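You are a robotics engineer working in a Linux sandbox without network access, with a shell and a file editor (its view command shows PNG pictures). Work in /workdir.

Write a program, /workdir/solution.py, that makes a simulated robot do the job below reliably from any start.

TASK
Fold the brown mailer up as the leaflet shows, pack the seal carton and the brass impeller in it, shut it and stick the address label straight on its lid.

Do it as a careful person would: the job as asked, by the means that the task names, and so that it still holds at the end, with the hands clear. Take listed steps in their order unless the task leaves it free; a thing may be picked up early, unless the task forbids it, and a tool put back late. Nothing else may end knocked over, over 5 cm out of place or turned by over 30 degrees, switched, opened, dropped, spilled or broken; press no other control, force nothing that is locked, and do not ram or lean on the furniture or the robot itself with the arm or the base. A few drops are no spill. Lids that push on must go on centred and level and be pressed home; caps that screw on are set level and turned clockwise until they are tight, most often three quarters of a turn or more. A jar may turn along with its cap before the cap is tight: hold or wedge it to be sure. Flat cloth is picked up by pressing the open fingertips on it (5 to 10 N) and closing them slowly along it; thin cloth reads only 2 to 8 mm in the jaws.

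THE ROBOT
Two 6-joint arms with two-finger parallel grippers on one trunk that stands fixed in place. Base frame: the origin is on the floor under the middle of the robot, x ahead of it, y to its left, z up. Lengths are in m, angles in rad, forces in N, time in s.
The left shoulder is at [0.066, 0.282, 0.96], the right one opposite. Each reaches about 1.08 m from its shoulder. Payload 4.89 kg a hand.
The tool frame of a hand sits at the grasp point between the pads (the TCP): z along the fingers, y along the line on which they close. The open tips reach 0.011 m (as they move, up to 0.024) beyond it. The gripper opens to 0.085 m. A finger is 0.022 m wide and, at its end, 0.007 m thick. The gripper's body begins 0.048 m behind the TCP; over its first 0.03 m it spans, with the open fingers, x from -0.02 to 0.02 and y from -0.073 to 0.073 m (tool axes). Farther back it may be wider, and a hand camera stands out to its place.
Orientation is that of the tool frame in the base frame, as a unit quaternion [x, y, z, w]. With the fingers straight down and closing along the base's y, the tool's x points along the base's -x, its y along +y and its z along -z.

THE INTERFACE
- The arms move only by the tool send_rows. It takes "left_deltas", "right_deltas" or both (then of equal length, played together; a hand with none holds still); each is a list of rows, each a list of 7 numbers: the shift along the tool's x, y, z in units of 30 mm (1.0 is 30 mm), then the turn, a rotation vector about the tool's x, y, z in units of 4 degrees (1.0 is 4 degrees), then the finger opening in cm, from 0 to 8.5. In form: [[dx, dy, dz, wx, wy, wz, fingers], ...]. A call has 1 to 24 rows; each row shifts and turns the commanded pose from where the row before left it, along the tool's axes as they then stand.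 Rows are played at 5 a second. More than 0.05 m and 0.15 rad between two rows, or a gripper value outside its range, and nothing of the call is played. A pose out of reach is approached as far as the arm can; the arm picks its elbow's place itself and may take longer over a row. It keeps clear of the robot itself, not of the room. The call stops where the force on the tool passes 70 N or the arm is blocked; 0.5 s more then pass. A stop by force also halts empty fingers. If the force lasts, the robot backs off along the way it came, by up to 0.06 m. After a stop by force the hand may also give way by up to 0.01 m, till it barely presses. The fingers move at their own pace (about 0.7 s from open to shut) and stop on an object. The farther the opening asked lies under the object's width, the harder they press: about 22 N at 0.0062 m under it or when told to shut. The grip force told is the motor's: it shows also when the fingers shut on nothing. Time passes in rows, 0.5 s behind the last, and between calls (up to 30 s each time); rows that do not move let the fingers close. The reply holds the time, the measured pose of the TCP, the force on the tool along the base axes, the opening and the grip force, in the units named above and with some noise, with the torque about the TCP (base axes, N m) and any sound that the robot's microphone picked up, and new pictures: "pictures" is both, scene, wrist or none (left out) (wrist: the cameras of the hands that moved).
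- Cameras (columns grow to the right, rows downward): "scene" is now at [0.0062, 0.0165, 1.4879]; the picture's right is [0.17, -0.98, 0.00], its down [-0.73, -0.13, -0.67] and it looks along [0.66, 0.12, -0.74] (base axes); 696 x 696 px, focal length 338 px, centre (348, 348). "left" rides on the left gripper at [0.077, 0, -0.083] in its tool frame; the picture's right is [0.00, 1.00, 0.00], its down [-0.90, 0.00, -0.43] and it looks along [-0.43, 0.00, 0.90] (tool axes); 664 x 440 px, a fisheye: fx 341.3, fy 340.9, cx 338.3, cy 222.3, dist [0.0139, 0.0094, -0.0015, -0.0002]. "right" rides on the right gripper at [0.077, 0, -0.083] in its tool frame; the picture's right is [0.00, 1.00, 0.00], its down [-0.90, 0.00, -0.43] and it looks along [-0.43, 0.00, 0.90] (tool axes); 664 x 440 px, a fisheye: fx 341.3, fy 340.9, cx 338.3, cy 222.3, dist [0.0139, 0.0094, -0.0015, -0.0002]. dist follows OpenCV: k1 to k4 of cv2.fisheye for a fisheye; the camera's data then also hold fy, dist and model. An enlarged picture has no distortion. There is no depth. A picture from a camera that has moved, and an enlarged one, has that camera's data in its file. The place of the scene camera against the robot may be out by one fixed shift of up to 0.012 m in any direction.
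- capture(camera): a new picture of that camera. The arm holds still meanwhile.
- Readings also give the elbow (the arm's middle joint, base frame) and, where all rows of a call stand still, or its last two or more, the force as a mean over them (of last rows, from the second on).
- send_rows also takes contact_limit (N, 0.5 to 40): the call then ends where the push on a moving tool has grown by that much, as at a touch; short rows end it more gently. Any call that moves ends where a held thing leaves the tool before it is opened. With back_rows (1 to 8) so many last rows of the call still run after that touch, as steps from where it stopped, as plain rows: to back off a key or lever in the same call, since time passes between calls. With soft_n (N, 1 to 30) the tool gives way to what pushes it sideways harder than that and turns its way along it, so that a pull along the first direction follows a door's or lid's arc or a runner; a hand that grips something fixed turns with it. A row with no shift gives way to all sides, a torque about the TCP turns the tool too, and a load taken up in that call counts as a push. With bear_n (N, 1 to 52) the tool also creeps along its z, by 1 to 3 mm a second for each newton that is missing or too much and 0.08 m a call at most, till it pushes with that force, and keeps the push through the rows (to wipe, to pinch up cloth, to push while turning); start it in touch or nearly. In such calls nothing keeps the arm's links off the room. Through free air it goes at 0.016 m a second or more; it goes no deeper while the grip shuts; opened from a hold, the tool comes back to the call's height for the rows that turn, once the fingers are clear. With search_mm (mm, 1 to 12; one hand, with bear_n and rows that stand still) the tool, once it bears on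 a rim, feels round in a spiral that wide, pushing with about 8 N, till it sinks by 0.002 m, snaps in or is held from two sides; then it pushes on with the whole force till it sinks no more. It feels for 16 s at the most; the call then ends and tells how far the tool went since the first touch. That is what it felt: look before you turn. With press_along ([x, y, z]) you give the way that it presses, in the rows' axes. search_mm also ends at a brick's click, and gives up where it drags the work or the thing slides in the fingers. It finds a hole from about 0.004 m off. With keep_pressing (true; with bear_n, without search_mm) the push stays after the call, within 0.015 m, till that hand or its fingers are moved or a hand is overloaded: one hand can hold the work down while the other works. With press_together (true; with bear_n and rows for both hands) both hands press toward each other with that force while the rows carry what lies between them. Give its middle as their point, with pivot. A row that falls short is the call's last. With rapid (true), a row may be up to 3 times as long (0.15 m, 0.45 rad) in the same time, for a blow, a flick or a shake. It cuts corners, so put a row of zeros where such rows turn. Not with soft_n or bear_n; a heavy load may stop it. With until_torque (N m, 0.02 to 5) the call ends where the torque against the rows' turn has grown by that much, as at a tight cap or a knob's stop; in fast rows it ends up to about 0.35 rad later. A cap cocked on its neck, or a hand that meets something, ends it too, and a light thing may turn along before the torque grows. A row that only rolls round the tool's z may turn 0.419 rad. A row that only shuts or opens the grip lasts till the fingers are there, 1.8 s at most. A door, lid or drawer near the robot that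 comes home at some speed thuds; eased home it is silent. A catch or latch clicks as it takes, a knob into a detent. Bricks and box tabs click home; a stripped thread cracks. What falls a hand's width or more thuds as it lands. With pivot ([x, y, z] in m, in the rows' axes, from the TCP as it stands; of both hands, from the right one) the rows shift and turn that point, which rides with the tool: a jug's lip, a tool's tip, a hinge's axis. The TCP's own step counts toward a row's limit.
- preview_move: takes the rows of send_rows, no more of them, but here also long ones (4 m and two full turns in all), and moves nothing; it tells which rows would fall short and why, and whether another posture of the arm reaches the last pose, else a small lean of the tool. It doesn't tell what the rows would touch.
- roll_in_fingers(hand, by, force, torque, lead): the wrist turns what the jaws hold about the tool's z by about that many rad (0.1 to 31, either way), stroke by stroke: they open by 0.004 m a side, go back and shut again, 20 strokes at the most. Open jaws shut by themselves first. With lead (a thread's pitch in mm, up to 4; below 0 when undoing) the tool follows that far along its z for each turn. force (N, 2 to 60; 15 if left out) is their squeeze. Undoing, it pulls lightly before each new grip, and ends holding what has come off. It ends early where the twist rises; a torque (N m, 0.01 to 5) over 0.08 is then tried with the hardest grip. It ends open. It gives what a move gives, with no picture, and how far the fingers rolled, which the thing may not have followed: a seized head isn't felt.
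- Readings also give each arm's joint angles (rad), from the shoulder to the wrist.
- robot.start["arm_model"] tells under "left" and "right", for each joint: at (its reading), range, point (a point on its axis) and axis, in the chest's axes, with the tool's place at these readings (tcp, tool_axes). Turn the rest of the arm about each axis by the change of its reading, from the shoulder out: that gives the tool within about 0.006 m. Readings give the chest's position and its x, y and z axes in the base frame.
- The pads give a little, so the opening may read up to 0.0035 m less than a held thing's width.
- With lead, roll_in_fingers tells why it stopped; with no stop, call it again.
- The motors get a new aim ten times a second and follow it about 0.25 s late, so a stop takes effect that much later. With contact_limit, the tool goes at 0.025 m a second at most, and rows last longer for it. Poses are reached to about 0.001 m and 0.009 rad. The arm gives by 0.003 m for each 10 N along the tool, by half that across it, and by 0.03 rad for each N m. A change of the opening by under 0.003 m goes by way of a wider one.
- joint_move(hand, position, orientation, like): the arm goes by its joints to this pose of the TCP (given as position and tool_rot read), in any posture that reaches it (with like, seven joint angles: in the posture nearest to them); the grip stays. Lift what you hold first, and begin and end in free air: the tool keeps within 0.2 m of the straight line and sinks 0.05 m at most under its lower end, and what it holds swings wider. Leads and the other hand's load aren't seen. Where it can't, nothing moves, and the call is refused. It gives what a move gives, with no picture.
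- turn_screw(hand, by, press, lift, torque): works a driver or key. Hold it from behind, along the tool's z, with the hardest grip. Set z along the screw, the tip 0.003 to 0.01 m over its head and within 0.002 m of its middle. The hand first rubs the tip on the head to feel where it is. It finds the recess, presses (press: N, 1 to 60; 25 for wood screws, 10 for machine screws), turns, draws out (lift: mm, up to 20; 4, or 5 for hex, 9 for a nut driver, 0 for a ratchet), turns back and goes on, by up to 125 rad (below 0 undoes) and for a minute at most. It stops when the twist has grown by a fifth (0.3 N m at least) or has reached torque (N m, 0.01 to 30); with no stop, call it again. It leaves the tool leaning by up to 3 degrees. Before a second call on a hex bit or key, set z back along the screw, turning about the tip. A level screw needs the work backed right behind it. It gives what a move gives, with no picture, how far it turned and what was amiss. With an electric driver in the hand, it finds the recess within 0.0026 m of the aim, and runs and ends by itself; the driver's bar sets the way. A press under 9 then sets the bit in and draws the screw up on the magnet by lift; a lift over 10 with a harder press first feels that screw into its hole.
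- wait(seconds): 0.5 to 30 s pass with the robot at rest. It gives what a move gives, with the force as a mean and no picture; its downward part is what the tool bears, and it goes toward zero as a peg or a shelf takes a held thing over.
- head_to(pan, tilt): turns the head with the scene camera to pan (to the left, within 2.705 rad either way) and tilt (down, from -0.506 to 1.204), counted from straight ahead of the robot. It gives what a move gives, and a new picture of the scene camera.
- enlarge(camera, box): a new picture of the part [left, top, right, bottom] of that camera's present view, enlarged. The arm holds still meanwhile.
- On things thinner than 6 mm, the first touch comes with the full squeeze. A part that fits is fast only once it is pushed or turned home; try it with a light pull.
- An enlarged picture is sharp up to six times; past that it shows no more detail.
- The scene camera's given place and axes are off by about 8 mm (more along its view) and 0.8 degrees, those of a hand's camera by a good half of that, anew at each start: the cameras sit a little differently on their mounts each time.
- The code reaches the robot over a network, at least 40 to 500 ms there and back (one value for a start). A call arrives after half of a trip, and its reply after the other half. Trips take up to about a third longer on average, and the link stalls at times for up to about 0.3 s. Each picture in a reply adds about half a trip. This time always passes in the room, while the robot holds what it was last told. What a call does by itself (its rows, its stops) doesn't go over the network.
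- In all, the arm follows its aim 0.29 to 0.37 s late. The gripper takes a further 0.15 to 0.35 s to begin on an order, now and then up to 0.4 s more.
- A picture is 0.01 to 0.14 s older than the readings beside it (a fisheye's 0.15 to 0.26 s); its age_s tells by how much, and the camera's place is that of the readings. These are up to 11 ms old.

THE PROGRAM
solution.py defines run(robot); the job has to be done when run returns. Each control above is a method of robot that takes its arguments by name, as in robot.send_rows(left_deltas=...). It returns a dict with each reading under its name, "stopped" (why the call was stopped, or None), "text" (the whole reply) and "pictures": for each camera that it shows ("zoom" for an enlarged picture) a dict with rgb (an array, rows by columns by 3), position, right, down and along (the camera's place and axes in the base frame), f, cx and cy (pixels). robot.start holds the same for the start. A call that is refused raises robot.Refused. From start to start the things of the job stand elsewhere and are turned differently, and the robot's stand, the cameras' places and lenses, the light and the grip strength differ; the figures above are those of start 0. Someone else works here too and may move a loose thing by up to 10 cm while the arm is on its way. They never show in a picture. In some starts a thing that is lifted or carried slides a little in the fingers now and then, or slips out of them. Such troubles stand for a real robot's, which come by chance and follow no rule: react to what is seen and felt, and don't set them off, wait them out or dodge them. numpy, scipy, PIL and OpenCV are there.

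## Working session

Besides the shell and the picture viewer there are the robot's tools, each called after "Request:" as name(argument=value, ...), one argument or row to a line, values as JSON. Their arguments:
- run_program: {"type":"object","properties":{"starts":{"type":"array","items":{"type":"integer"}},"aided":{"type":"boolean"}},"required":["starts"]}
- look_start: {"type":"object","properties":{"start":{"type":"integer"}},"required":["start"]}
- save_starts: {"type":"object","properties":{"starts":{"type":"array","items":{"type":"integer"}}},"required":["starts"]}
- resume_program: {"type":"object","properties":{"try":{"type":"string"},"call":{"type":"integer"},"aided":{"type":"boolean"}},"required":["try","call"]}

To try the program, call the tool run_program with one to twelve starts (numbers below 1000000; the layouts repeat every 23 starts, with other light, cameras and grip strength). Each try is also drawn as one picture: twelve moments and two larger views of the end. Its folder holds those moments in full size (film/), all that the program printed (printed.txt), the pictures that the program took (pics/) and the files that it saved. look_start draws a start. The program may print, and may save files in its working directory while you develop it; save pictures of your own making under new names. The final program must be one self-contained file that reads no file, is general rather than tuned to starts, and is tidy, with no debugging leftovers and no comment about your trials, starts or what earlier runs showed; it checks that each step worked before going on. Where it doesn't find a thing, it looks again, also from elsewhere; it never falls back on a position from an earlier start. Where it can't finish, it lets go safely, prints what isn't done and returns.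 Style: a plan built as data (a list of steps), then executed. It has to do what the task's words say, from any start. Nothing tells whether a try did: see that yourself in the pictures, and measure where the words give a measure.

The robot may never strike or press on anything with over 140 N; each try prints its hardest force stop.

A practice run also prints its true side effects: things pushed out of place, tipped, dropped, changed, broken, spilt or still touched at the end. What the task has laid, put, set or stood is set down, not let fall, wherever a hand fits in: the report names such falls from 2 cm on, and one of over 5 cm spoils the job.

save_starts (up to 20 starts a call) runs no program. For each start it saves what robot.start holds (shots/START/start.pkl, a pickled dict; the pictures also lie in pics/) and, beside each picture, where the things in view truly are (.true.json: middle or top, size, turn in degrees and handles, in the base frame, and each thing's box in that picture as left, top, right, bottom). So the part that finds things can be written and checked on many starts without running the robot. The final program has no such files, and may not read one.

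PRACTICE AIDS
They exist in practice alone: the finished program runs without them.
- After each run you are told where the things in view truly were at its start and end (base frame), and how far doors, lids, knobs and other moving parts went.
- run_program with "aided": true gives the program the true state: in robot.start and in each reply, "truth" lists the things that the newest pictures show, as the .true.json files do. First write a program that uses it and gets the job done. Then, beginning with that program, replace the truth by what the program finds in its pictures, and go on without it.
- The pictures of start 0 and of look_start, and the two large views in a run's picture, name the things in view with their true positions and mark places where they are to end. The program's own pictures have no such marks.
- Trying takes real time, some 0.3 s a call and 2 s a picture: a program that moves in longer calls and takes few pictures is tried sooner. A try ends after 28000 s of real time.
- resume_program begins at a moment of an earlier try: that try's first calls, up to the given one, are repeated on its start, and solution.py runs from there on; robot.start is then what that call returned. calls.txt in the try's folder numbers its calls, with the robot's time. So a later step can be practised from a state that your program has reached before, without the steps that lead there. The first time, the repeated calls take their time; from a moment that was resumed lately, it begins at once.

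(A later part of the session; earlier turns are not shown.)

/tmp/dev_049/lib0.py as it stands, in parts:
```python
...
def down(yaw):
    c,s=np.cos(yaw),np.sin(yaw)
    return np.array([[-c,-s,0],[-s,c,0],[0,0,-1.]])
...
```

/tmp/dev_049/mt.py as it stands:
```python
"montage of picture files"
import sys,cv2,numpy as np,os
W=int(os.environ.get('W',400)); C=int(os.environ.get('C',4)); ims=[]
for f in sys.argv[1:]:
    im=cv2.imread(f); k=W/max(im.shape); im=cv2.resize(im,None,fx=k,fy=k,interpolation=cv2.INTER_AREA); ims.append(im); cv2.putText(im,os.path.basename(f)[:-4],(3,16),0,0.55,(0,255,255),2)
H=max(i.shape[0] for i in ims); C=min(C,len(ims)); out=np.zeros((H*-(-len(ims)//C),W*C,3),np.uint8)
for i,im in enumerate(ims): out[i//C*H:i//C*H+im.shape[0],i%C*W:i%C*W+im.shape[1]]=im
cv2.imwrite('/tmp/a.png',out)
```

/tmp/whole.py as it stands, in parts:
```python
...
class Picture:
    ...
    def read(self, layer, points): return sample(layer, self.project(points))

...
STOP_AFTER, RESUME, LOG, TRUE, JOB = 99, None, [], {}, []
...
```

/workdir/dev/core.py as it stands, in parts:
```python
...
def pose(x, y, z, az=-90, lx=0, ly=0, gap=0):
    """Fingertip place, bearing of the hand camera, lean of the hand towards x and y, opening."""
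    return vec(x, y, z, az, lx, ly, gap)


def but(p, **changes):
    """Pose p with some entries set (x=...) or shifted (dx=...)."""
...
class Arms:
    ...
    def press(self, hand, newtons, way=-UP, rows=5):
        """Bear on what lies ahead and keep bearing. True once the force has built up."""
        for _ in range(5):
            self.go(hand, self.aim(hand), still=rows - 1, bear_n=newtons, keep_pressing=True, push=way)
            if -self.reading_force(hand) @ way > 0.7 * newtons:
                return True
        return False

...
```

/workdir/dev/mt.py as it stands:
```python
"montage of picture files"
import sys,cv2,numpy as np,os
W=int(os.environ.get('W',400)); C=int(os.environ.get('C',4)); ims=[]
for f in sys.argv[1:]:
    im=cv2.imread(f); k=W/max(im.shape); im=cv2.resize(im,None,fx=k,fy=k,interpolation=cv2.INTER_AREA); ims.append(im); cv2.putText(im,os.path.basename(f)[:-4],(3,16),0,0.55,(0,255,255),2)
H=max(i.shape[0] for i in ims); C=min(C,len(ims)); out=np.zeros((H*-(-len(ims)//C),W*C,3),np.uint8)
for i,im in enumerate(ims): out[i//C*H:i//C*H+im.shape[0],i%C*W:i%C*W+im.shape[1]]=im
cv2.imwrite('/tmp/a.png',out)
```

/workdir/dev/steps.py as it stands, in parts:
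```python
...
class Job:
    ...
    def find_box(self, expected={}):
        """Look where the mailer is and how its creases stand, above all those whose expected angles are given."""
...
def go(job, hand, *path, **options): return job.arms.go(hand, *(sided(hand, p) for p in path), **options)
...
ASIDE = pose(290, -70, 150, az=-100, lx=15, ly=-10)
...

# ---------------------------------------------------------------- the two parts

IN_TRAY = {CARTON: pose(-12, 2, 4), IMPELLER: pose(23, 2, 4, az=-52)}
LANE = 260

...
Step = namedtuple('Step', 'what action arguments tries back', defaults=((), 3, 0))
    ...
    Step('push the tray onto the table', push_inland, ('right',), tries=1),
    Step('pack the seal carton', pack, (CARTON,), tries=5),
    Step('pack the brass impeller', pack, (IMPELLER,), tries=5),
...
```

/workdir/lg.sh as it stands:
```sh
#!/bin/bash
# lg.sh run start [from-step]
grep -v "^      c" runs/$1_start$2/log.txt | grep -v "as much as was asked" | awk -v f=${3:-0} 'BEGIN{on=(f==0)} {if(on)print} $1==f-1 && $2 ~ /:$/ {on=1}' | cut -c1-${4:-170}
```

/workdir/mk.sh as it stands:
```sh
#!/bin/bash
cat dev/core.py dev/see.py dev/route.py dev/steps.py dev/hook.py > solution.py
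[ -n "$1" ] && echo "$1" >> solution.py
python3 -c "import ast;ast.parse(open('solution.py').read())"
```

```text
truly, at the start (base frame, m): brown mailer middle [0.758, 0.015, 0.741], turned -73.0 degrees; seal carton middle [0.905, -0.262, 0.749], turned -24.0 degrees; brown mailer inside top [0.762, 0.016, 0.743], turned -73.0 degrees; brass impeller middle [0.919, -0.128, 0.749], turned 53.0 degrees; address label middle [0.889, 0.284, 0.815], turned -63.0 degrees; brown mailer left inner wall middle [0.703, 0.201, 0.741], turned to 0.0 degrees (shut 90.0, open 0.0); brown mailer left wall top middle [0.712, 0.168, 0.741], turned to 0.0 degrees (shut 90.0, open 0.0); brown mailer left front ear middle [0.642, 0.1, 0.741], turned to -0.0 degrees (shut 90.0, open 0.0); brown mailer left outer wall middle [0.722, 0.134, 0.741], turned to -0.0 degrees (shut 90.0, open 0.0); scrap tray middle [0.73, -0.52, 0.755], turned -90.0 degrees; brown mailer right inner wall middle [0.814, -0.171, 0.741], turned to 0.0 degrees (shut 90.0, open 0.0); brown mailer right front ear middle [0.708, -0.12, 0.741], turned to -0.0 degrees (shut 90.0, open 0.0); brown mailer right wall top middle [0.804, -0.139, 0.741], turned to 0.0 degrees (shut 90.0, open 0.0); brown mailer left back ear middle [0.808, 0.15, 0.741], turned to 0.0 degrees (shut 90.0, open 0.0); brown mailer right outer wall middle [0.794, -0.105, 0.741], turned to -0.0 degrees (shut 90.0, open 0.0); brown mailer front wall middle [0.674, -0.011, 0.741], turned to 0.0 degrees (shut 90.0, open 0.0)
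truly, at the end (base frame, m): brown mailer middle [0.689, -0.009, 0.741], turned -93.0 degrees; address label middle [0.691, -0.028, 0.804], turned -93.0 degrees; brown mailer right wall top middle [0.685, -0.099, 0.805], turned to 86.4 degrees (shut 90.0, open 0.0); brown mailer left wall top middle [0.694, 0.081, 0.804], turned to 91.8 degrees (shut 90.0, open 0.0); brown mailer left outer wall middle [0.694, 0.085, 0.773], turned to 89.6 degrees (shut 90.0, open 0.0); brown mailer right outer wall middle [0.685, -0.102, 0.773], turned to 89.6 degrees (shut 90.0, open 0.0); brown mailer right inner wall middle [0.685, -0.095, 0.774], turned to 93.0 degrees (shut 90.0, open 0.0); brown mailer left inner wall middle [0.694, 0.077, 0.773], turned to 87.6 degrees (shut 90.0, open 0.0); brown mailer right lid wing middle [0.687, -0.089, 0.779], turned to 95.0 degrees (shut 90.0, open 0.0); brown mailer left lid wing middle [0.695, 0.071, 0.779], turned to 95.7 degrees (shut 90.0, open 0.0); scrap tray middle [0.73, -0.52, 0.755], turned -90.0 degrees; brown mailer lid middle [0.691, -0.009, 0.802], turned to 92.0 degrees (shut 90.0, open 0.0); label feeder middle [0.921, 0.3, 0.777], turned -63.0 degrees; brown mailer front wall middle [0.632, -0.006, 0.773], turned to 89.0 degrees (shut 90.0, open 0.0); brown mailer tuck flap middle [0.636, -0.006, 0.772], turned to 87.5 degrees (shut 90.0, open 0.0); brown mailer back wall middle [0.746, -0.012, 0.773], turned to 90.4 degrees (shut 90.0, open 0.0)
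truly, parts that move: brown mailer left inner wall turns from 90 (shut) to 0 (open) degrees: 0 at the start, 0 to 101.5 on the way, 87.6 at the end; brown mailer left wall top turns from 90 (shut) to 0 (open) degrees: 0 at the start, 0 to 92.5 on the way, 91.8 at the end; brown mailer left front ear turns from 90 (shut) to 0 (open) degrees: -0 at the start, -1.6 to 159.7 on the way, 89.5 at the end; brown mailer left outer wall turns from 90 (shut) to 0 (open) degrees: -0 at the start, -0 to 90.4 on the way, 89.6 at the end; brown mailer right inner wall turns from 90 (shut) to 0 (open) degrees: 0 at the start, 0 to 111.2 on the way, 93 at the end; brown mailer right front ear turns from 90 (shut) to 0 (open) degrees: -0 at the start, -1.6 to 160.9 on the way, 89.5 at the end; brown mailer right wall top turns from 90 (shut) to 0 (open) degrees: 0 at the start, 0 to 86.9 on the way, 86.4 at the end; brown mailer left back ear turns from 90 (shut) to 0 (open) degrees: 0 at the start, -20.9 to 148.2 on the way, 89.5 at the end
The mailer is folded, packed, shut and labelled.
repeats

start 27: the program ran to its end; ended at 555 s after 274 calls; force stops 0; side effects: none; picture: runs/052_start27/film.png
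truly, at the start (base frame, m): brown mailer middle [0.745, 0.057, 0.741], turned -92.0 degrees; seal carton middle [0.825, -0.208, 0.749], turned -134.0 degrees; brown mailer inside top [0.749, 0.057, 0.743], turned -92.0 degrees; brass impeller middle [0.919, -0.165, 0.749], turned 149.0 degrees; address label middle [0.765, 0.419, 0.815], turned -110.0 degrees; brown mailer right inner wall middle [0.737, -0.137, 0.741], turned to 0.0 degrees (shut 90.0, open 0.0); brown mailer right front ear middle [0.654, -0.055, 0.741], turned to -0.0 degrees (shut 90.0, open 0.0); brown mailer right wall top middle [0.739, -0.103, 0.741], turned to 0.0 degrees (shut 90.0, open 0.0); brown mailer right outer wall middle [0.74, -0.068, 0.741], turned to -0.0 degrees (shut 90.0, open 0.0); scrap tray middle [0.73, -0.47, 0.755], turned -90.0 degrees; brown mailer left front ear middle [0.663, 0.175, 0.741], turned to -0.0 degrees (shut 90.0, open 0.0); brown mailer left inner wall middle [0.752, 0.251, 0.741], turned to 0.0 degrees (shut 90.0, open 0.0); brown mailer left wall top middle [0.751, 0.216, 0.741], turned to 0.0 degrees (shut 90.0, open 0.0); brown mailer left outer wall middle [0.75, 0.182, 0.741], turned to -0.0 degrees (shut 90.0, open 0.0); label feeder middle [0.798, 0.407, 0.777], turned -110.0 degrees; brown mailer right back ear middle [0.827, -0.061, 0.741], turned to 0.0 degrees (shut 90.0, open 0.0)
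truly, at the end (base frame, m): brown mailer middle [0.686, 0.032, 0.741], turned -90.0 degrees; address label middle [0.686, 0.014, 0.804], turned -90.0 degrees; brown mailer right wall top middle [0.686, -0.058, 0.805], turned to 85.7 degrees (shut 90.0, open 0.0); brown mailer left wall top middle [0.686, 0.122, 0.804], turned to 91.5 degrees (shut 90.0, open 0.0); label feeder middle [0.799, 0.407, 0.777], turned -110.0 degrees; brown mailer right outer wall middle [0.686, -0.061, 0.773], turned to 89.6 degrees (shut 90.0, open 0.0); brown mailer left outer wall middle [0.686, 0.126, 0.773], turned to 89.6 degrees (shut 90.0, open 0.0); brown mailer right inner wall middle [0.686, -0.054, 0.774], turned to 93.6 degrees (shut 90.0, open 0.0); brown mailer right lid wing middle [0.687, -0.049, 0.779], turned to 91.9 degrees (shut 90.0, open 0.0); brown mailer left inner wall middle [0.686, 0.119, 0.773], turned to 87.8 degrees (shut 90.0, open 0.0); brown mailer left lid wing middle [0.687, 0.113, 0.779], turned to 93.2 degrees (shut 90.0, open 0.0); scrap tray middle [0.73, -0.47, 0.755], turned -90.0 degrees; brown mailer lid middle [0.687, 0.032, 0.802], turned to 91.5 degrees (shut 90.0, open 0.0); brown mailer front wall middle [0.629, 0.032, 0.773], turned to 89.0 degrees (shut 90.0, open 0.0); brown mailer tuck flap middle [0.632, 0.032, 0.772], turned to 88.1 degrees (shut 90.0, open 0.0); brown mailer back wall middle [0.742, 0.032, 0.773], turned to 91.0 degrees (shut 90.0, open 0.0)
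truly, parts that move: brown mailer right inner wall turns from 90 (shut) to 0 (open) degrees: 0 at the start, 0 to 110.5 on the way, 93.6 at the end; brown mailer right front ear turns from 90 (shut) to 0 (open) degrees: -0 at the start, -0 to 160.8 on the way, 89.5 at the end; brown mailer right wall top turns from 90 (shut) to 0 (open) degrees: 0 at the start, 0 to 86.7 on the way, 85.7 at the end; brown mailer right outer wall turns from 90 (shut) to 0 (open) degrees: -0 at the start, -0 to 90.4 on the way, 89.6 at the end; brown mailer left front ear turns from 90 (shut) to 0 (open) degrees: -0 at the start, -0.1 to 156.5 on the way, 89.5 at the end; brown mailer left inner wall turns from 90 (shut) to 0 (open) degrees: 0 at the start, 0 to 101.5 on the way, 87.8 at the end; brown mailer left wall top turns from 90 (shut) to 0 (open) degrees: 0 at the start, 0 to 92.4 on the way, 91.5 at the end; brown mailer left outer wall turns from 90 (shut) to 0 (open) degrees: -0 at the start, -0 to 90.4 on the way, 89.6 at the end
The mailer is folded, packed, shut and labelled.
repeats

start 28: the program ran to its end; ended at 571 s after 278 calls; force stops 0; side effects: none; picture: runs/052_start28/film.png
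truly, at the start (base frame, m): brown mailer middle [0.69, 0.036, 0.741], turned -89.0 degrees; seal carton middle [0.965, -0.21, 0.749], turned -89.0 degrees; brown mailer inside top [0.694, 0.036, 0.743], turned -89.0 degrees; brass impeller middle [0.783, -0.242, 0.749], turned 85.0 degrees; address label middle [0.892, 0.265, 0.815], turned -57.0 degrees; brown mailer left inner wall middle [0.685, 0.23, 0.741], turned to 0.0 degrees (shut 90.0, open 0.0); brown mailer left wall top middle [0.686, 0.195, 0.741], turned to 0.0 degrees (shut 90.0, open 0.0); brown mailer left front ear middle [0.6, 0.148, 0.741], turned to -0.0 degrees (shut 90.0, open 0.0); brown mailer left outer wall middle [0.687, 0.161, 0.741], turned to -0.0 degrees (shut 90.0, open 0.0); brown mailer left back ear middle [0.774, 0.153, 0.741], turned to 0.0 degrees (shut 90.0, open 0.0); brown mailer right inner wall middle [0.695, -0.158, 0.741], turned to 0.0 degrees (shut 90.0, open 0.0); brown mailer front wall middle [0.602, 0.033, 0.741], turned to -0.0 degrees (shut 90.0, open 0.0); brown mailer right wall top middle [0.694, -0.124, 0.741], turned to 0.0 degrees (shut 90.0, open 0.0); scrap tray middle [0.73, -0.52, 0.755], turned -90.0 degrees; label feeder middle [0.922, 0.284, 0.777], turned -57.0 degrees; brown mailer left lid wing middle [0.862, 0.145, 0.741], turned to 0.0 degrees (shut 90.0, open 0.0)
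truly, at the end (base frame, m): brown mailer middle [0.685, -0.017, 0.741], turned -89.0 degrees; address label middle [0.687, -0.036, 0.804], turned -89.0 degrees; brown mailer right wall top middle [0.687, -0.107, 0.805], turned to 87.5 degrees (shut 90.0, open 0.0); brown mailer left wall top middle [0.683, 0.073, 0.804], turned to 91.6 degrees (shut 90.0, open 0.0); brown mailer right outer wall middle [0.687, -0.111, 0.773], turned to 89.6 degrees (shut 90.0, open 0.0); brown mailer left outer wall middle [0.683, 0.076, 0.773], turned to 89.6 degrees (shut 90.0, open 0.0); brown mailer right inner wall middle [0.686, -0.103, 0.774], turned to 91.9 degrees (shut 90.0, open 0.0); brown mailer right lid wing middle [0.69, -0.098, 0.779], turned to 92.0 degrees (shut 90.0, open 0.0); brown mailer left inner wall middle [0.683, 0.069, 0.773], turned to 87.7 degrees (shut 90.0, open 0.0); brown mailer left lid wing middle [0.687, 0.063, 0.779], turned to 93.8 degrees (shut 90.0, open 0.0); scrap tray middle [0.73, -0.52, 0.755], turned -90.0 degrees; brown mailer lid middle [0.688, -0.017, 0.802], turned to 93.3 degrees (shut 90.0, open 0.0); brown mailer front wall middle [0.628, -0.018, 0.773], turned to 89.0 degrees (shut 90.0, open 0.0); brown mailer tuck flap middle [0.632, -0.018, 0.772], turned to 86.0 degrees (shut 90.0, open 0.0); label feeder middle [0.922, 0.284, 0.777], turned -58.0 degrees; brown mailer back wall middle [0.742, -0.016, 0.773], turned to 89.1 degrees (shut 90.0, open 0.0)
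truly, parts that move: brown mailer left inner wall turns from 90 (shut) to 0 (open) degrees: 0 at the start, 0 to 110.1 on the way, 87.7 at the end; brown mailer left wall top turns from 90 (shut) to 0 (open) degrees: 0 at the start, 0 to 93.1 on the way, 91.6 at the end; brown mailer left front ear turns from 90 (shut) to 0 (open) degrees: -0 at the start, -0.8 to 161.2 on the way, 89.5 at the end; brown mailer left outer wall turns from 90 (shut) to 0 (open) degrees: -0 at the start, -0 to 90.4 on the way, 89.6 at the end; brown mailer left back ear turns from 90 (shut) to 0 (open) degrees: 0 at the start, -20.7 to 147.6 on the way, 89.5 at the end; brown mailer right inner wall turns from 90 (shut) to 0 (open) degrees: 0 at the start, 0 to 120.7 on the way, 91.9 at the end; brown mailer front wall turns from 90 (shut) to 0 (open) degrees: -0 at the start, -1.5 to 134.7 on the way, 89 at the end; brown mailer right wall top turns from 90 (shut) to 0 (open) degrees: 0 at the start, 0 to 89.9 on the way, 87.5 at the end
The mailer is folded, packed, shut and labelled.
repeats

start 34: the program ran to its end; ended at 606 s after 281 calls; force stops 0; side effects: none; picture: runs/052_start34/film.png
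truly, at the start (base frame, m): brown mailer middle [0.725, 0.133, 0.741], turned -55.0 degrees; seal carton middle [0.802, -0.185, 0.749], turned 27.0 degrees; brown mailer inside top [0.728, 0.135, 0.743], turned -55.0 degrees; brass impeller middle [0.66, -0.09, 0.749], turned 131.0 degrees; address label middle [0.823, 0.49, 0.815], turned -95.0 degrees; brown mailer left inner wall middle [0.613, 0.291, 0.741], turned to 0.0 degrees (shut 90.0, open 0.0); brown mailer left wall top middle [0.633, 0.263, 0.741], turned to 0.0 degrees (shut 90.0, open 0.0); brown mailer left outer wall middle [0.653, 0.235, 0.741], turned to -0.0 degrees (shut 90.0, open 0.0); brown mailer left front ear middle [0.588, 0.177, 0.741], turned to -0.0 degrees (shut 90.0, open 0.0); brown mailer left back ear middle [0.73, 0.276, 0.741], turned to 0.0 degrees (shut 90.0, open 0.0); brown mailer front wall middle [0.653, 0.082, 0.741], turned to 0.0 degrees (shut 90.0, open 0.0); brown mailer left lid wing middle [0.807, 0.319, 0.741], turned to 0.0 degrees (shut 90.0, open 0.0); brown mailer back wall middle [0.797, 0.183, 0.741], turned to -0.0 degrees (shut 90.0, open 0.0); brown mailer right front ear middle [0.72, -0.011, 0.741], turned to -0.0 degrees (shut 90.0, open 0.0); brown mailer lid middle [0.868, 0.233, 0.741], turned to -0.0 degrees (shut 90.0, open 0.0); scrap tray middle [0.73, -0.42, 0.755], turned -90.0 degrees
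truly, at the end (base frame, m): brown mailer middle [0.686, 0.076, 0.741], turned -91.0 degrees; address label middle [0.69, 0.056, 0.804], turned -92.0 degrees; brown mailer left wall top middle [0.688, 0.166, 0.804], turned to 92.3 degrees (shut 90.0, open 0.0); brown mailer right wall top middle [0.685, -0.015, 0.805], turned to 89.0 degrees (shut 90.0, open 0.0); brown mailer left outer wall middle [0.688, 0.169, 0.773], turned to 89.6 degrees (shut 90.0, open 0.0); brown mailer right outer wall middle [0.685, -0.018, 0.773], turned to 89.6 degrees (shut 90.0, open 0.0); brown mailer right inner wall middle [0.685, -0.011, 0.774], turned to 90.4 degrees (shut 90.0, open 0.0); brown mailer left inner wall middle [0.688, 0.162, 0.773], turned to 87.1 degrees (shut 90.0, open 0.0); brown mailer left lid wing middle [0.689, 0.156, 0.779], turned to 93.1 degrees (shut 90.0, open 0.0); brown mailer right lid wing middle [0.687, -0.005, 0.779], turned to 93.8 degrees (shut 90.0, open 0.0); scrap tray middle [0.73, -0.42, 0.755], turned -90.0 degrees; label feeder middle [0.858, 0.487, 0.777], turned -95.0 degrees; brown mailer lid middle [0.687, 0.076, 0.802], turned to 91.8 degrees (shut 90.0, open 0.0); brown mailer front wall middle [0.629, 0.077, 0.773], turned to 89.0 degrees (shut 90.0, open 0.0); brown mailer tuck flap middle [0.633, 0.076, 0.772], turned to 87.7 degrees (shut 90.0, open 0.0); brown mailer back wall middle [0.743, 0.075, 0.773], turned to 90.6 degrees (shut 90.0, open 0.0)
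truly, parts that move: brown mailer left inner wall turns from 90 (shut) to 0 (open) degrees: 0 at the start, 0 to 109.5 on the way, 87.1 at the end; brown mailer left wall top turns from 90 (shut) to 0 (open) degrees: 0 at the start, 0 to 93.5 on the way, 92.3 at the end; brown mailer left outer wall turns from 90 (shut) to 0 (open) degrees: -0 at the start, -0 to 90.4 on the way, 89.6 at the end; brown mailer left front ear turns from 90 (shut) to 0 (open) degrees: -0 at the start, -1.6 to 156.9 on the way, 89.5 at the end; brown mailer left back ear turns from 90 (shut) to 0 (open) degrees: 0 at the start, -20.3 to 148.5 on the way, 89.5 at the end; brown mailer front wall turns from 90 (shut) to 0 (open) degrees: 0 at the start, -1 to 135.2 on the way, 89 at the end; brown mailer left lid wing turns from 90 (shut) to 0 (open) degrees: 0 at the start, -1 to 171.5 on the way, 93.1 at the end; brown mailer back wall turns from 90 (shut) to 0 (open) degrees: -0 at the start, -0.7 to 143.7 on the way, 90.6 at the end
The mailer is folded, packed, shut and labelled.
repeats 2:make_room 3:slide_blank
```

```bash
cd /workdir; python3 dev/stat.py 052 | cut -c1-260; for s in 23 32; do echo == $s; awk '/^14 push/{on=1} on{print} /^15 pack: True/{exit}' runs/052_start$s/log.txt | cut -c1-130 | head -30; done; ./lg.sh 052 38 0 | head -8; grep -h "^1[1-4] " runs/052_start24/log.txt | cut -c1-150
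```

```text
052_start23 ['c145 !! stopped in row 8 (right hand): the held thing left the tool; the commanded pose is now the measured on', 'c258 !! stopped in row 4 (left hand): the held thing left the tool; the commanded pose is now the measured one']
052_start24 ['c93 !! stopped in row 5 (right hand): the held thing left the tool; the commanded pose is now the measured one']
052_start27 ['c203 !! stopped in row 9 (right hand): the held thing left the tool; the commanded pose is now the measured on', 'c205 !! stopped in row 8 (right hand): the held thing left the tool; the commanded pose is now the measured on', 'c244 !! stopped in
052_start28 ['c208 !! stopped in row 8 (right hand): the held thing left the tool; the commanded pose is now the measured on']
052_start29 ['c231 !! stopped in row 4 (left hand): the held thing left the tool; the commanded pose is now the measured one']
052_start32 ['c241 !! stopped in row 4 (left hand): the held thing left the tool; the commanded pose is now the measured one']
052_start34 ['c251 !! stopped in row 4 (left hand): the held thing left the tool; the commanded pose is now the measured one']
052_start38 ['c252 !! stopped in row 4 (left hand): the held thing left the tool; the commanded pose is now the measured one']
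00 survey q 0.76 err<2 F<1
01 make_room F<2
02 make_room F<3
03 slide_blank q 0.07 err<75 F<10
04 raise_back q 0.95 err<3 Ba 81..85 Li -0..2 F<24
05 raise_front q 0.97 err<3 Fr 51..55 F<32
06 hold_front q 0.97 err<4 F<6
07 fold_ears q 0.99 err<4 LFE 90..90 LBE 74..78 F<2
08 hold_front q 0.96 err<3 F<4
09 fold_ears q 0.99 err<4 RFE 90..90 RBE 74..78 F<2
10 right_back_wall q 0.99 err<4 Ba 79..83 Li 0..1 F<2
11 roll_side q 0.92 err<4 RO 89..90 F<51
12 hold_front q 0.95 err<4 F<5
13 roll_side q 0.89 err<5 LO 89..89 F<50
14 push_inland q 0.89 err<4 F<14
15 pack q 0.90 err<4 F<2
16 pack q 0.88 err<4 F<3
17 take_wing F<3
18 fold_tuck q 0.87 err<4 Tu 55..60 F<5
19 take_wing F<2
20 swing_wings q 0.85 err<4 LW 50..52 RW 51..53 F<9
21 pinch_wings q 0.73 err<4 LW 89..93 RW 88..102 F<3
22 shut_lid q 0.81 err<4 Tu 90..90 F<13
23 peel_label F<6
24 lay_label q 0.83 err<4 F<6
25 press_label q 0.84 err<3 Tu 90..90 F<3
26 clear_hands F<1
find label 0..3 carton 0..3 impeller 0..4
== 23
14 push_inland: True c135 t313 Ba=85 LT=93 LI=86
      c136 R[316.9  -9.6  91.4] F[-0.1 -0.1 -0.2] g72.4 
    find c137 carton True [ 679.5 -272.3  -47. ] true [ 681. -273.  -49.]
      c138 R[317.1 -11.2  33.2] F[-0.2  1.   0. ] g72.4 
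      c139 R[317.3  -8.    9.2] F[ 0.4 -0.2  0.6] g72.4 
      c140 R[317.1  -7.8  10.6] F[-0.2 -0.   0.1] g49.0 
      c141 R[316.   -6.8  33.8] F[ 1.1 -0.7 -0.5] g49.0 
      c142 R[316.6   1.   33. ] F[-0.9  0.4 -1.2] g49.0 
    fit c143 q0.96 true-est(-0.6 -0.6 z1.0 yaw -0.4 tilt 0) Ba 85/85 Li -1/0
      c144 R[189.8   0.3  32.9] F[ 0.8 -0.3 -0.1] g49.0 
    c145 !! stopped in row 8 (right hand): the held thing left the tool; the commanded pose is now the measured one
      c145 R[48.4  1.7 85.2] F[-0.3 -1.  -0.1] g39.2 touch
      c146 R[50.3  1.7 86.9] F[0.2 0.3 0.2] g56.1 
      c147 R[ 48.2   1.3 109.1] F[ 0.1 -0.4 -0.3] g56.1 
    find c148 carton True [ 686.5 -125.9    2. ] true [ 686. -126.    2.]
      c149 R[291.  -70.9 154.2] F[0.3 0.5 0.8] g0.0 
    fit c150 q0.95 true-est(-0.5 -0.6 z1.0 yaw -0.4 tilt 0) Ba 85/85 Li -1/0
15 pack: False c150 t335 Ba=85 LT=93 LI=86
      c151 R[169.8   2.9  91.5] F[-0.8  0.3 -0.2] g72.5 
    find c152 carton True [ 685.5 -126.9    2. ] true [ 686. -126.    2.]
      c153 R[171.9   1.7  32.3] F[-1.3 -0.3  0.8] g72.5 
      c154 R[172.4   1.   10.1] F[-0.3 -0.3 -0.7] g72.5 
      c155 R[172.    1.8  11.3] F[ 0.2 -0.2 -0. ] g47.8 
      c156 R[171.1   0.8  33.4] F[-0.6  0.6 -0.4] g47.8 
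      c157 R[259.7   2.3  34.1] F[-0.6  0.1 -0.6] g47.8 
    fit c158 q0.96 true-est(-0.5 -0.7 z1.0 yaw -0.4 tilt 0) Ba 85/85 Li -1/0
      c159 R[190.    2.1  34.9] F[ 0.   0.  -0.8] g47.8 
      c160 R[-12.5   0.9  23.2] F[ 0.2 -1.1 -1. ] g47.8 
    c161 !! stopped in row 1 (right hand): the force on the tool changed by as much as was asked; the commanded pose now lies on t
      c161 R[-11.9   3.2   7.3] F[ 0.1 -0.5  1.1] g47.8 touch
== 32
14 push_inland: True c123 t273 Ba=85
      c124 R[323.8  75.1  90.8] F[ 0.3  0.6 -0.3] g71.7 
    find c125 carton True [ 762. -312.   15.] true [ 762. -312. -167.]
      c126 R[323.8  72.9  30.3] F[ 0.4 -0.   0.8] g71.7 
    c127 !! stopped in row 1 (right hand): the force on the tool changed by as much as was asked; the commanded pose now lies on t
      c127 R[323.6  74.6  19.3] F[0.5 0.1 0.1] g71.7 touch
    fit c128 q0.95 true-est(-0.3 -2.2 z1.0 yaw -0.0 tilt 0) Ba 85/85 Li -1/0
      c129 R[324.3  74.5  20. ] F[ 0.2  0.  -0.2] g71.7 
      c130 R[324.2  75.2 112.6] F[ 0.2 -0.3  0.4] g71.7 
    find c131 carton True [ 728.9 -257.8   17. ] true [ 729. -257. -164.]
      c132 R[292.4 -70.8 158.1] F[-0.3 -0.8  0.7] g0.0 
    fit c133 q0.94 true-est(-0.3 -2.3 z1.0 yaw -0.0 tilt 0) Ba 85/85 Li -1/0
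15 pack: False c133 t284 Ba=85
      c134 R[269.5  40.9  91.3] F[-0.   0.3  0.2] g72.3 
    find c135 carton True [ 728.9 -256.8   17. ] true [ 729. -257. -164.]
      c136 R[268.7  42.   32.7] F[-0.2 -0.6  1. ] g73.1 
      c137 R[268.9  41.    9.2] F[ 0.7 -0.  -0.5] g73.1 
      c138 R[268.3  41.3  10.3] F[0.2 0.1 0.2] g48.0 
      c139 R[268.7  40.6  32.4] F[-0.7  0.6 -0.7] g48.0 
      c140 R[268.7   3.   34.4] F[-0.1 -0.6 -0.4] g48.0 
    fit c141 q0.95 true-est(-0.3 -2.2 z1.0 yaw -0.0 tilt 0) Ba 85/85 Li -1/0
      c142 R[189.5   3.6  34.2] F[ 0.1  0.5 -0.6] g48.0 
      c143 R[-12.3   1.6  20. ] F[-0.3  0.5 -0.6] g48.0 
    c144 !! stopped in row 1 (right hand): the force on the tool changed by as much as was asked; the commanded pose now lies on t
      c144 R[-11.1   2.5   6.3] F[-1.   0.6 -0.1] g48.0 touch
      c145 R[-11.1   2.4   7.8] F[-0.5 -0.1 -0.2] g55.6 
      c146 R[-41.7   1.5  21. ] F[-1.  -0.7 -1.4] g59.5 
      c147 R[-19.8   1.6  71. ] F[-0.5  0.2  0. ] g59.5 
      c148 R[-19.9   2.9 110.6] F[-0.  -0.   0.3] g59.5 
    find c149 carton True [691.8  49.7   0. ] true [ 690.   49. -180.]
    fit c13 q0.76 true-est(0.4 -0.7 z1.0 yaw 0.2 tilt 0)
0 survey: False c13 t13
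    fit c29 q0.93 true-est(0.2 -0.6 z1.0 yaw 0.2 tilt 0)
    label fit q1.00 [880.2 377.3 -17.5] ([0.881, 0.377, 0.815], -108.0, 0, [0.814, 0.816])
    find c29 label True [880.2 377.3 -17.5] true [ 881.  377. -108.]
    find c29 carton True [ 655. -311.  -39.] true [ 655. -312.  140.]
    find c29 impeller True [ 824. -300.    0.] true [ 822. -300.  -78.]
0 survey: True c29 t38
11 roll_side: True c99 t234 Fr=90 Ba=83 LFE=87 LBE=79 RFE=90 RBE=90 RO=90 RT=82 RI=98
12 hold_front: True c105 t249 Fr=90 Ba=83 LFE=87 LBE=79 RFE=90 RBE=90 RO=90 RT=82 RI=98
13 roll_side: True c116 t275 Fr=89 Ba=84 LFE=90 LBE=90 LO=90 LT=90 LI=89 RFE=90 RBE=90 RO=90 RT=82 RI=98
14 push_inland: True c120 t284 Ba=84 RT=82 RI=98
```

```bash
cd /workdir && for s in 24 34 35; do echo == $s; awk '/^10 right/{on=1} on{print} /^13 roll/{exit}' runs/052_start$s/log.txt | grep -v "^12\|^10" | awk '/^11 roll/{print; skip=1} /fit c/{print; next} /^13/{print} /^      c/{ if ($0 ~ /R\[ *[89][0-9]\.|L\[ *-[89][0-9]\./) print}' | cut -c1-120; done
```

```text
== 24
      c90 R[84.3  0.8 71.5] F[ 1.6 -0.7  1.5] g71.6 
      c92 R[87.9 21.8 26.4] F[-4.7 -6.2 12.6] g10.0 
      c93 R[88.9 23.7 15.2] F[-2.3 -5.3 24.5] g9.4 touch
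      c94 R[89.4 23.7 16. ] F[-2.  -2.3  6. ] g9.1 
      c95 R[89.  24.3 14.4] F[-0.2 -3.5 39.7] g9.8 
      c96 R[88.4 22.8 12. ] F[-0.4 -4.7 49. ] g9.9 
      c97 R[89.3 24.7 14.1] F[-1.2  0.1  9.2] g30.1 
    fit c99 q0.94 true-est(-1.4 -0.9 z2.0 yaw -0.2 tilt 1) Ba 84/83 Li -0/0 RO 90/90
11 roll_side: True c99 t234 Fr=90 Ba=83 LFE=87 LBE=79 RFE=90 RBE=90 RO=90 RT=82 RI=98
    fit c105 q0.99 true-est(-0.8 -1.0 z2.0 yaw -0.3 tilt 1) Ba 83/83 Li 1/0
      c109 L[-83.6   0.1  71.5] F[-1.7 -0.4  1.7] g71.7 
      c111 L[-89.5  23.   26. ] F[-0.4 -6.9 14.2] g9.7 
      c112 L[-89.6  24.6  13.1] F[-2.8 -4.9 33.6] g9.7 
      c113 L[-88.9  23.4  11.3] F[-2.9 -7.  49.2] g10.3 
      c114 L[-88.9  25.4  13.6] F[-0.6 -2.  11.8] g30.3 
    fit c116 q0.90 true-est(-0.9 -1.5 z2.0 yaw -0.3 tilt 0) Ba 84/84 Li 0/0 LO 89/90
13 roll_side: True c116 t275 Fr=89 Ba=84 LFE=90 LBE=90 LO=90 LT=90 LI=89 RFE=90 RBE=90 RO=90 RT=82 RI=98
== 34
      c105 R[83.6  0.1 72. ] F[ 1.8 -1.3  2.2] g70.6 
      c107 R[88.7 20.9 27.2] F[-0.8 -7.8 15.3] g9.9 
      c108 R[88.9 23.5 15.6] F[ 2.8 -4.9 31.9] g9.6 
      c109 R[87.4 22.1 13. ] F[ 2. -6. 49.] g12.4 
      c110 R[88.4 23.1 13.9] F[ -4.2 -10.3  34.5] g11.2 
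      c111 R[89.2 23.5 13.9] F[-5.1 -7.8 25.6] g9.5 
      c112 R[89.3 23.2 13. ] F[-6.3 -7.7 31.8] g10.0 
      c113 R[89.4 23.6 12. ] F[-4.2 -9.1 46.2] g10.0 
      c114 R[89.5 23.6 11.4] F[-3.8 -7.8 49.9] g10.0 
      c115 R[90.5 24.4 12.9] F[-6.4 -6.4 10.7] g29.9 
    fit c117 q0.94 true-est(0.3 -1.5 z2.0 yaw 0.2 tilt 0) Ba 85/84 Li -0/1 RO 89/89
11 roll_side: True c117 t276 Fr=90 Ba=84 LFE=86 LBE=79 RFE=90 RBE=89 RO=89 RT=89 RI=90
    fit c123 q0.95 true-est(0.8 -2.2 z2.0 yaw 0.4 tilt 0) Ba 84/84 Li 0/1
      c127 L[-83.4  -1.7  69.9] F[-2.2 -0.2  2.3] g71.2 
      c129 L[-86.6  20.6  28.8] F[ 8.4 -8.4 18.2] g18.1 
      c130 L[-89.7  22.3  27.9] F[ 3.3 -5.3  7.9] g9.5 
      c131 L[-89.6  22.3  28.2] F[ 1.9 -4.4 17.7] g9.4 
      c132 L[-89.5  23.   13.9] F[ 0.8 -6.4 28.5] g9.6 
      c133 L[-89.5  22.5  12.5] F[-0.2 -7.1 47.4] g9.6 
      c134 L[-89.4  20.8  10.7] F[ 0.2 -8.1 49.5] g10.7 
      c135 L[-90.3  23.   13. ] F[ 6.  -4.7  8. ] g30.2 
    fit c137 q0.93 true-est(-0.1 -1.9 z2.0 yaw 0.4 tilt 0) Ba 85/85 Li -0/0 LO 89/90
13 roll_side: True c137 t323 Fr=90 Ba=85 LFE=90 LBE=89 LO=90 LT=92 LI=87 RFE=90 RBE=90 RO=90 RT=89 RI=90
== 35
      c90 R[83.7 -0.2 70.5] F[ 0.9 -2.2  1.9] g71.2 
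      c92 R[88.4 21.6 28. ] F[-3.1 -7.1 12.1] g11.1 
      c93 R[89.  22.4 26.6] F[-3.8 -4.9  2.7] g9.3 
      c94 R[89.  23.3 25.9] F[-3.7 -4.7  9.3] g9.4 
      c95 R[89.2 23.8 14.5] F[-0.2 -6.4 28.2] g9.4 
      c96 R[88.6 23.  11.6] F[-1.  -7.3 48.8] g9.8 
      c97 R[89.2 24.8 12.9] F[-3.2 -1.4 12. ] g30.0 
    fit c99 q0.94 true-est(-0.8 -1.1 z2.0 yaw -0.5 tilt 0) Ba 84/84 Li -1/0 RO 89/90
11 roll_side: True c99 t236 Fr=90 Ba=84 LFE=87 LBE=77 RFE=90 RBE=90 RO=90 RT=85 RI=94
    fit c105 q0.96 true-est(-0.5 -1.4 z2.0 yaw -0.4 tilt 0) Ba 83/84 Li 0/0
      c109 L[-82.9   0.1  70.5] F[-1.6  0.4  1.5] g71.5 
      c111 L[-86.1  20.8  30. ] F[ 4.6 -8.  15.8] g18.2 
      c112 L[-86.8  22.4  28.9] F[ 4.  -5.4  7.3] g16.8 
      c113 L[-87.6  22.4  29.2] F[ 2.3 -6.6 17.1] g14.7 
      c114 L[-88.6  24.1  14.9] F[-0.8 -6.3 34.3] g10.7 
      c115 L[-88.2  22.8  13.3] F[-2.1 -6.9 49.6] g10.7 
      c116 L[-87.5  24.3  14. ] F[ 3.9 -4.3 34.6] g10.7 
      c117 L[-87.9  24.2  14. ] F[ 4.8 -2.9 26.6] g10.4 
      c118 L[-88.2  24.   14. ] F[ 4.1 -3.7 34.3] g10.4 
      c119 L[-88.6  24.3  11.7] F[ 1.8 -5.1 46.9] g10.1 
      c120 L[-88.9  24.1  11.2] F[ 1.5 -6.5 49.8] g10.3 
      c121 L[-89.2  25.5  13. ] F[ 4.  -2.8 11.3] g30.2 
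    fit c123 q0.93 true-est(0.9 -1.2 z2.0 yaw -0.4 tilt 0) Ba 84/84 Li 0/0 LO 89/90
13 roll_side: True c123 t290 Fr=90 Ba=84 LFE=90 LBE=89 LO=90 LT=90 LI=89 RFE=90 RBE=90 RO=90 RT=85 RI=95
```

```bash
cd /workdir && python3 - <<'E'
s=open('dev/steps.py').read()
def rep(a,b):
    global s
    assert s.count(a)==1,(a,s.count(a)); s=s.replace(a,b)
rep('''

# ---------------------------------------------------------------- the two parts
''','''

def seat_wall(job, hand):
    """Press on the top of a side wall, so that its inner layer goes right down."""
    top = pose(88, -8, 65, az=0)
    go(job, hand, pose(190, -30, 120, az=-30, lx=15), but(top, dz=35), but(top, dz=5))
    pressed = job.arms.press(hand, 45)
    go(job, hand, but(top, dz=8), step=5)
    go(job, hand, pose(190, -30, 120, az=-30, lx=15), ASIDE)
    job.find_box()
    return pressed


# ---------------------------------------------------------------- the two parts
''')
rep('''    Step('pack the seal carton',''','''    Step('press the right side wall home', seat_wall, ('right',)),
    Step('press the left side wall home', seat_wall, ('left',)),
    Step('pack the seal carton',''')
open('dev/steps.py','w').write(s)
E
cat > res.sh <<'E'
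#!/bin/bash
# res.sh RUN START OLD_STEP NEW_STEP STOP_AFTER ["extra"] : build for resume; prints call number
python3 - "$@" <<'P'
import sys,subprocess
run,start,old,new,stop=sys.argv[1:6]; extra=sys.argv[6] if len(sys.argv)>6 else ''
st=[eval(l) for l in open(f'/workdir/runs/{run}_start{start}/states.txt').read().strip().split('\n')]
i,call,att,S=[s for s in st if s[0]==int(old)][0]
subprocess.run(['./mk.sh',f'RESUME=({new},{S!r}); STOP_AFTER={stop}\n{extra}'],cwd='/workdir'); print('call',call)
P
E
chmod +x res.sh; ./res.sh 052 24 15 15 16; sed -n 118,123p runs/052_start24/calls.txt | cut -c1-120
```

```text
call 120
118 279.7 s send_rows
119 283.5 s send_rows
120 283.7 s enlarge
121 288.5 s send_rows
122 288.7 s capture
123 290.1 s send_rows
```

Request:
resume_program(
  try="052_start24",
  call=120,
  aided=true,
)

```text
start 24: the program ran to its end; ended at 308 s after 18 calls; force stops 0; side effects: none; picture: runs/053_start24/film.png
truly, at the start (base frame, m): brown mailer middle [0.743, 0.005, 0.741], turned -83.0 degrees; seal carton middle [0.834, -0.328, 0.749], turned -110.0 degrees; brown mailer inside top [0.747, 0.006, 0.743], turned -83.0 degrees; brass impeller middle [0.967, -0.136, 0.749], turned 139.0 degrees; address label middle [0.688, 0.352, 0.815], turned -89.0 degrees; brown mailer left inner wall middle [0.72, 0.198, 0.741], turned to 0.0 degrees (shut 90.0, open 0.0); brown mailer left wall top middle [0.724, 0.164, 0.741], turned to 0.0 degrees (shut 90.0, open 0.0); brown mailer left outer wall middle [0.728, 0.129, 0.741], turned to -0.0 degrees (shut 90.0, open 0.0); label feeder middle [0.723, 0.353, 0.777], turned -89.0 degrees; brown mailer left front ear middle [0.644, 0.109, 0.741], turned to -0.0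 degrees (shut 90.0, open 0.0); brown mailer left back ear middle [0.816, 0.13, 0.741], turned to 0.0 degrees (shut 90.0, open 0.0); brown mailer front wall middle [0.656, -0.006, 0.741], turned to 0.0 degrees (shut 90.0, open 0.0); brown mailer left lid wing middle [0.904, 0.131, 0.741], turned to 0.0 degrees (shut 90.0, open 0.0); brown mailer back wall middle [0.831, 0.016, 0.741], turned to -0.0 degrees (shut 90.0, open 0.0); brown mailer lid middle [0.917, 0.026, 0.741], turned to -0.0 degrees (shut 90.0, open 0.0); brown mailer right front ear middle [0.671, -0.12, 0.741], turned to -0.0 degrees (shut 90.0, open 0.0)
truly, at the end (base frame, m): brown mailer middle [0.699, -0.066, 0.741], turned -101.0 degrees; seal carton middle [0.834, -0.328, 0.749], turned -110.0 degrees; brown mailer inside top [0.703, -0.066, 0.743], turned -101.0 degrees; brass impeller middle [0.678, -0.32, 0.749], turned 139.0 degrees; address label middle [0.688, 0.352, 0.815], turned -89.0 degrees; label feeder middle [0.723, 0.353, 0.777], turned -89.0 degrees; brown mailer left wall top middle [0.724, 0.068, 0.791], turned to 44.0 degrees (shut 90.0, open 0.0); brown mailer right lid wing middle [0.743, -0.181, 0.86], turned to 1.2 degrees (shut 90.0, open 0.0); brown mailer right wall top middle [0.682, -0.154, 0.805], turned to 89.9 degrees (shut 90.0, open 0.0); brown mailer left inner wall middle [0.719, 0.041, 0.809], turned to 61.5 degrees (shut 90.0, open 0.0); brown mailer right front ear middle [0.65, -0.148, 0.772], turned to 89.5 degrees (shut 90.0, open 0.0); brown mailer right outer wall middle [0.681, -0.158, 0.773], turned to 89.5 degrees (shut 90.0, open 0.0); brown mailer right inner wall middle [0.683, -0.151, 0.774], turned to 89.5 degrees (shut 90.0, open 0.0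); brown mailer left outer wall middle [0.72, 0.047, 0.765], turned to 46.8 degrees (shut 90.0, open 0.0); brown mailer right back ear middle [0.715, -0.161, 0.773], turned to 89.5 degrees (shut 90.0, open 0.0); brown mailer left front ear middle [0.684, 0.03, 0.772], turned to 87.5 degrees (shut 90.0, open 0.0)
truly, parts that move: brown mailer left inner wall turns from 90 (shut) to 0 (open) degrees: 0 at the start, 0 to 105 on the way, 61.5 at the end; brown mailer left wall top turns from 90 (shut) to 0 (open) degrees: 0 at the start, 0 to 89.7 on the way, 44 at the end; brown mailer left outer wall turns from 90 (shut) to 0 (open) degrees: -0 at the start, -0 to 90.4 on the way, 46.8 at the end; brown mailer left front ear turns from 90 (shut) to 0 (open) degrees: -0 at the start, -0 to 161.6 on the way, 87.5 at the end; brown mailer left back ear turns from 90 (shut) to 0 (open) degrees: 0 at the start, -21.3 to 147.6 on the way, 92.4 at the end; brown mailer front wall turns from 90 (shut) to 0 (open) degrees: 0 at the start, -1.2 to 133.8 on the way, 88.8 at the end; brown mailer left lid wing turns from 90 (shut) to 0 (open) degrees: 0 at the start, 0 to 0 on the way, 0 at the end; brown mailer back wall turns from 90 (shut) to 0 (open) degrees: -0 at the start, -0.9 to 144.1 on the way, 85.4 at the end
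repeats
```

```bash
cd /workdir && cut -c1-170 runs/053_start24/log.txt; ls runs/053_start24/pics runs/053_start24/film; W=450 C=4 python3 dev/mt.py $(ls runs/053_start24/pics/*.png | tail -4)
```

```text
      c3 R[89.  -4.7 68.9] F[-0.  -0.3 -0.4] g0.0 
      c4 R[87.5 -6.3 65.4] F[ 0.6 -5.4 30.4] g0.0 
      c5 R[88.1 -5.  65.8] F[ 0.3  2.5 29.8] g0.0 
      c6 R[289.2 -75.8 128.4] F[ 0.6 -0.5  0.1] g0.0 
    fit c7 q0.34 true-est(36.3 -1.3 z1.0 yaw 0.3 tilt 0) Ba 86/84 Li -2/0
    fit c9 q0.77 true-est(-1.1 -1.3 z1.0 yaw 0.2 tilt 0) Ba 85/84 Li -0/0
15 seat_wall: True c9 t292 Ba=84 LO=51 LT=48 LI=61
      c10 L[-80.8 -16.2  70.6] F[ 1.1 -0.6  4.5] g0.1 
      c11 L[-74.5 -16.3  67.4] F[ 5.  -2.2 29.3] g0.1 
      c12 L[-88.   -9.2  67.2] F[ 8.7 -7.9 39.6] g0.1 
      c13 L[-302.1  -62.9  112.7] F[-0.2  0.1  0.8] g0.1 
    fit c14 q0.74 true-est(-0.3 -0.6 z1.0 yaw -0.4 tilt 0) Ba 86/85 Li -0/0
    fit c16 q0.73 true-est(-0.4 -0.5 z1.0 yaw -0.5 tilt 0) Ba 86/85 Li -0/0
    fit c18 q0.74 true-est(-0.4 -0.5 z1.0 yaw -0.5 tilt 0) Ba 86/85 Li -0/0
16 seat_wall: True c18 t305 Ba=85 LO=47 LT=44 LI=62
runs/053_start24/film:
00_0s.png
01_25s.png
02_48s.png
03_66s.png
04_95s.png
05_113s.png
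06_148s.png
07_179s.png
08_216s.png
09_254s.png
10_293s.png
11_308s.png

runs/053_start24/pics:
151_zoom.json
151_zoom.png
152_scene.json
152_scene.png
153_scene.json
153_scene.png
158_zoom.json
158_zoom.png
159_scene.json
159_scene.png
160_zoom.json
160_zoom.png
165_zoom.json
165_zoom.png
166_scene.json
166_scene.png
167_zoom.json
167_zoom.png
168_scene.json
168_scene.png
169_zoom.json
169_zoom.png
```

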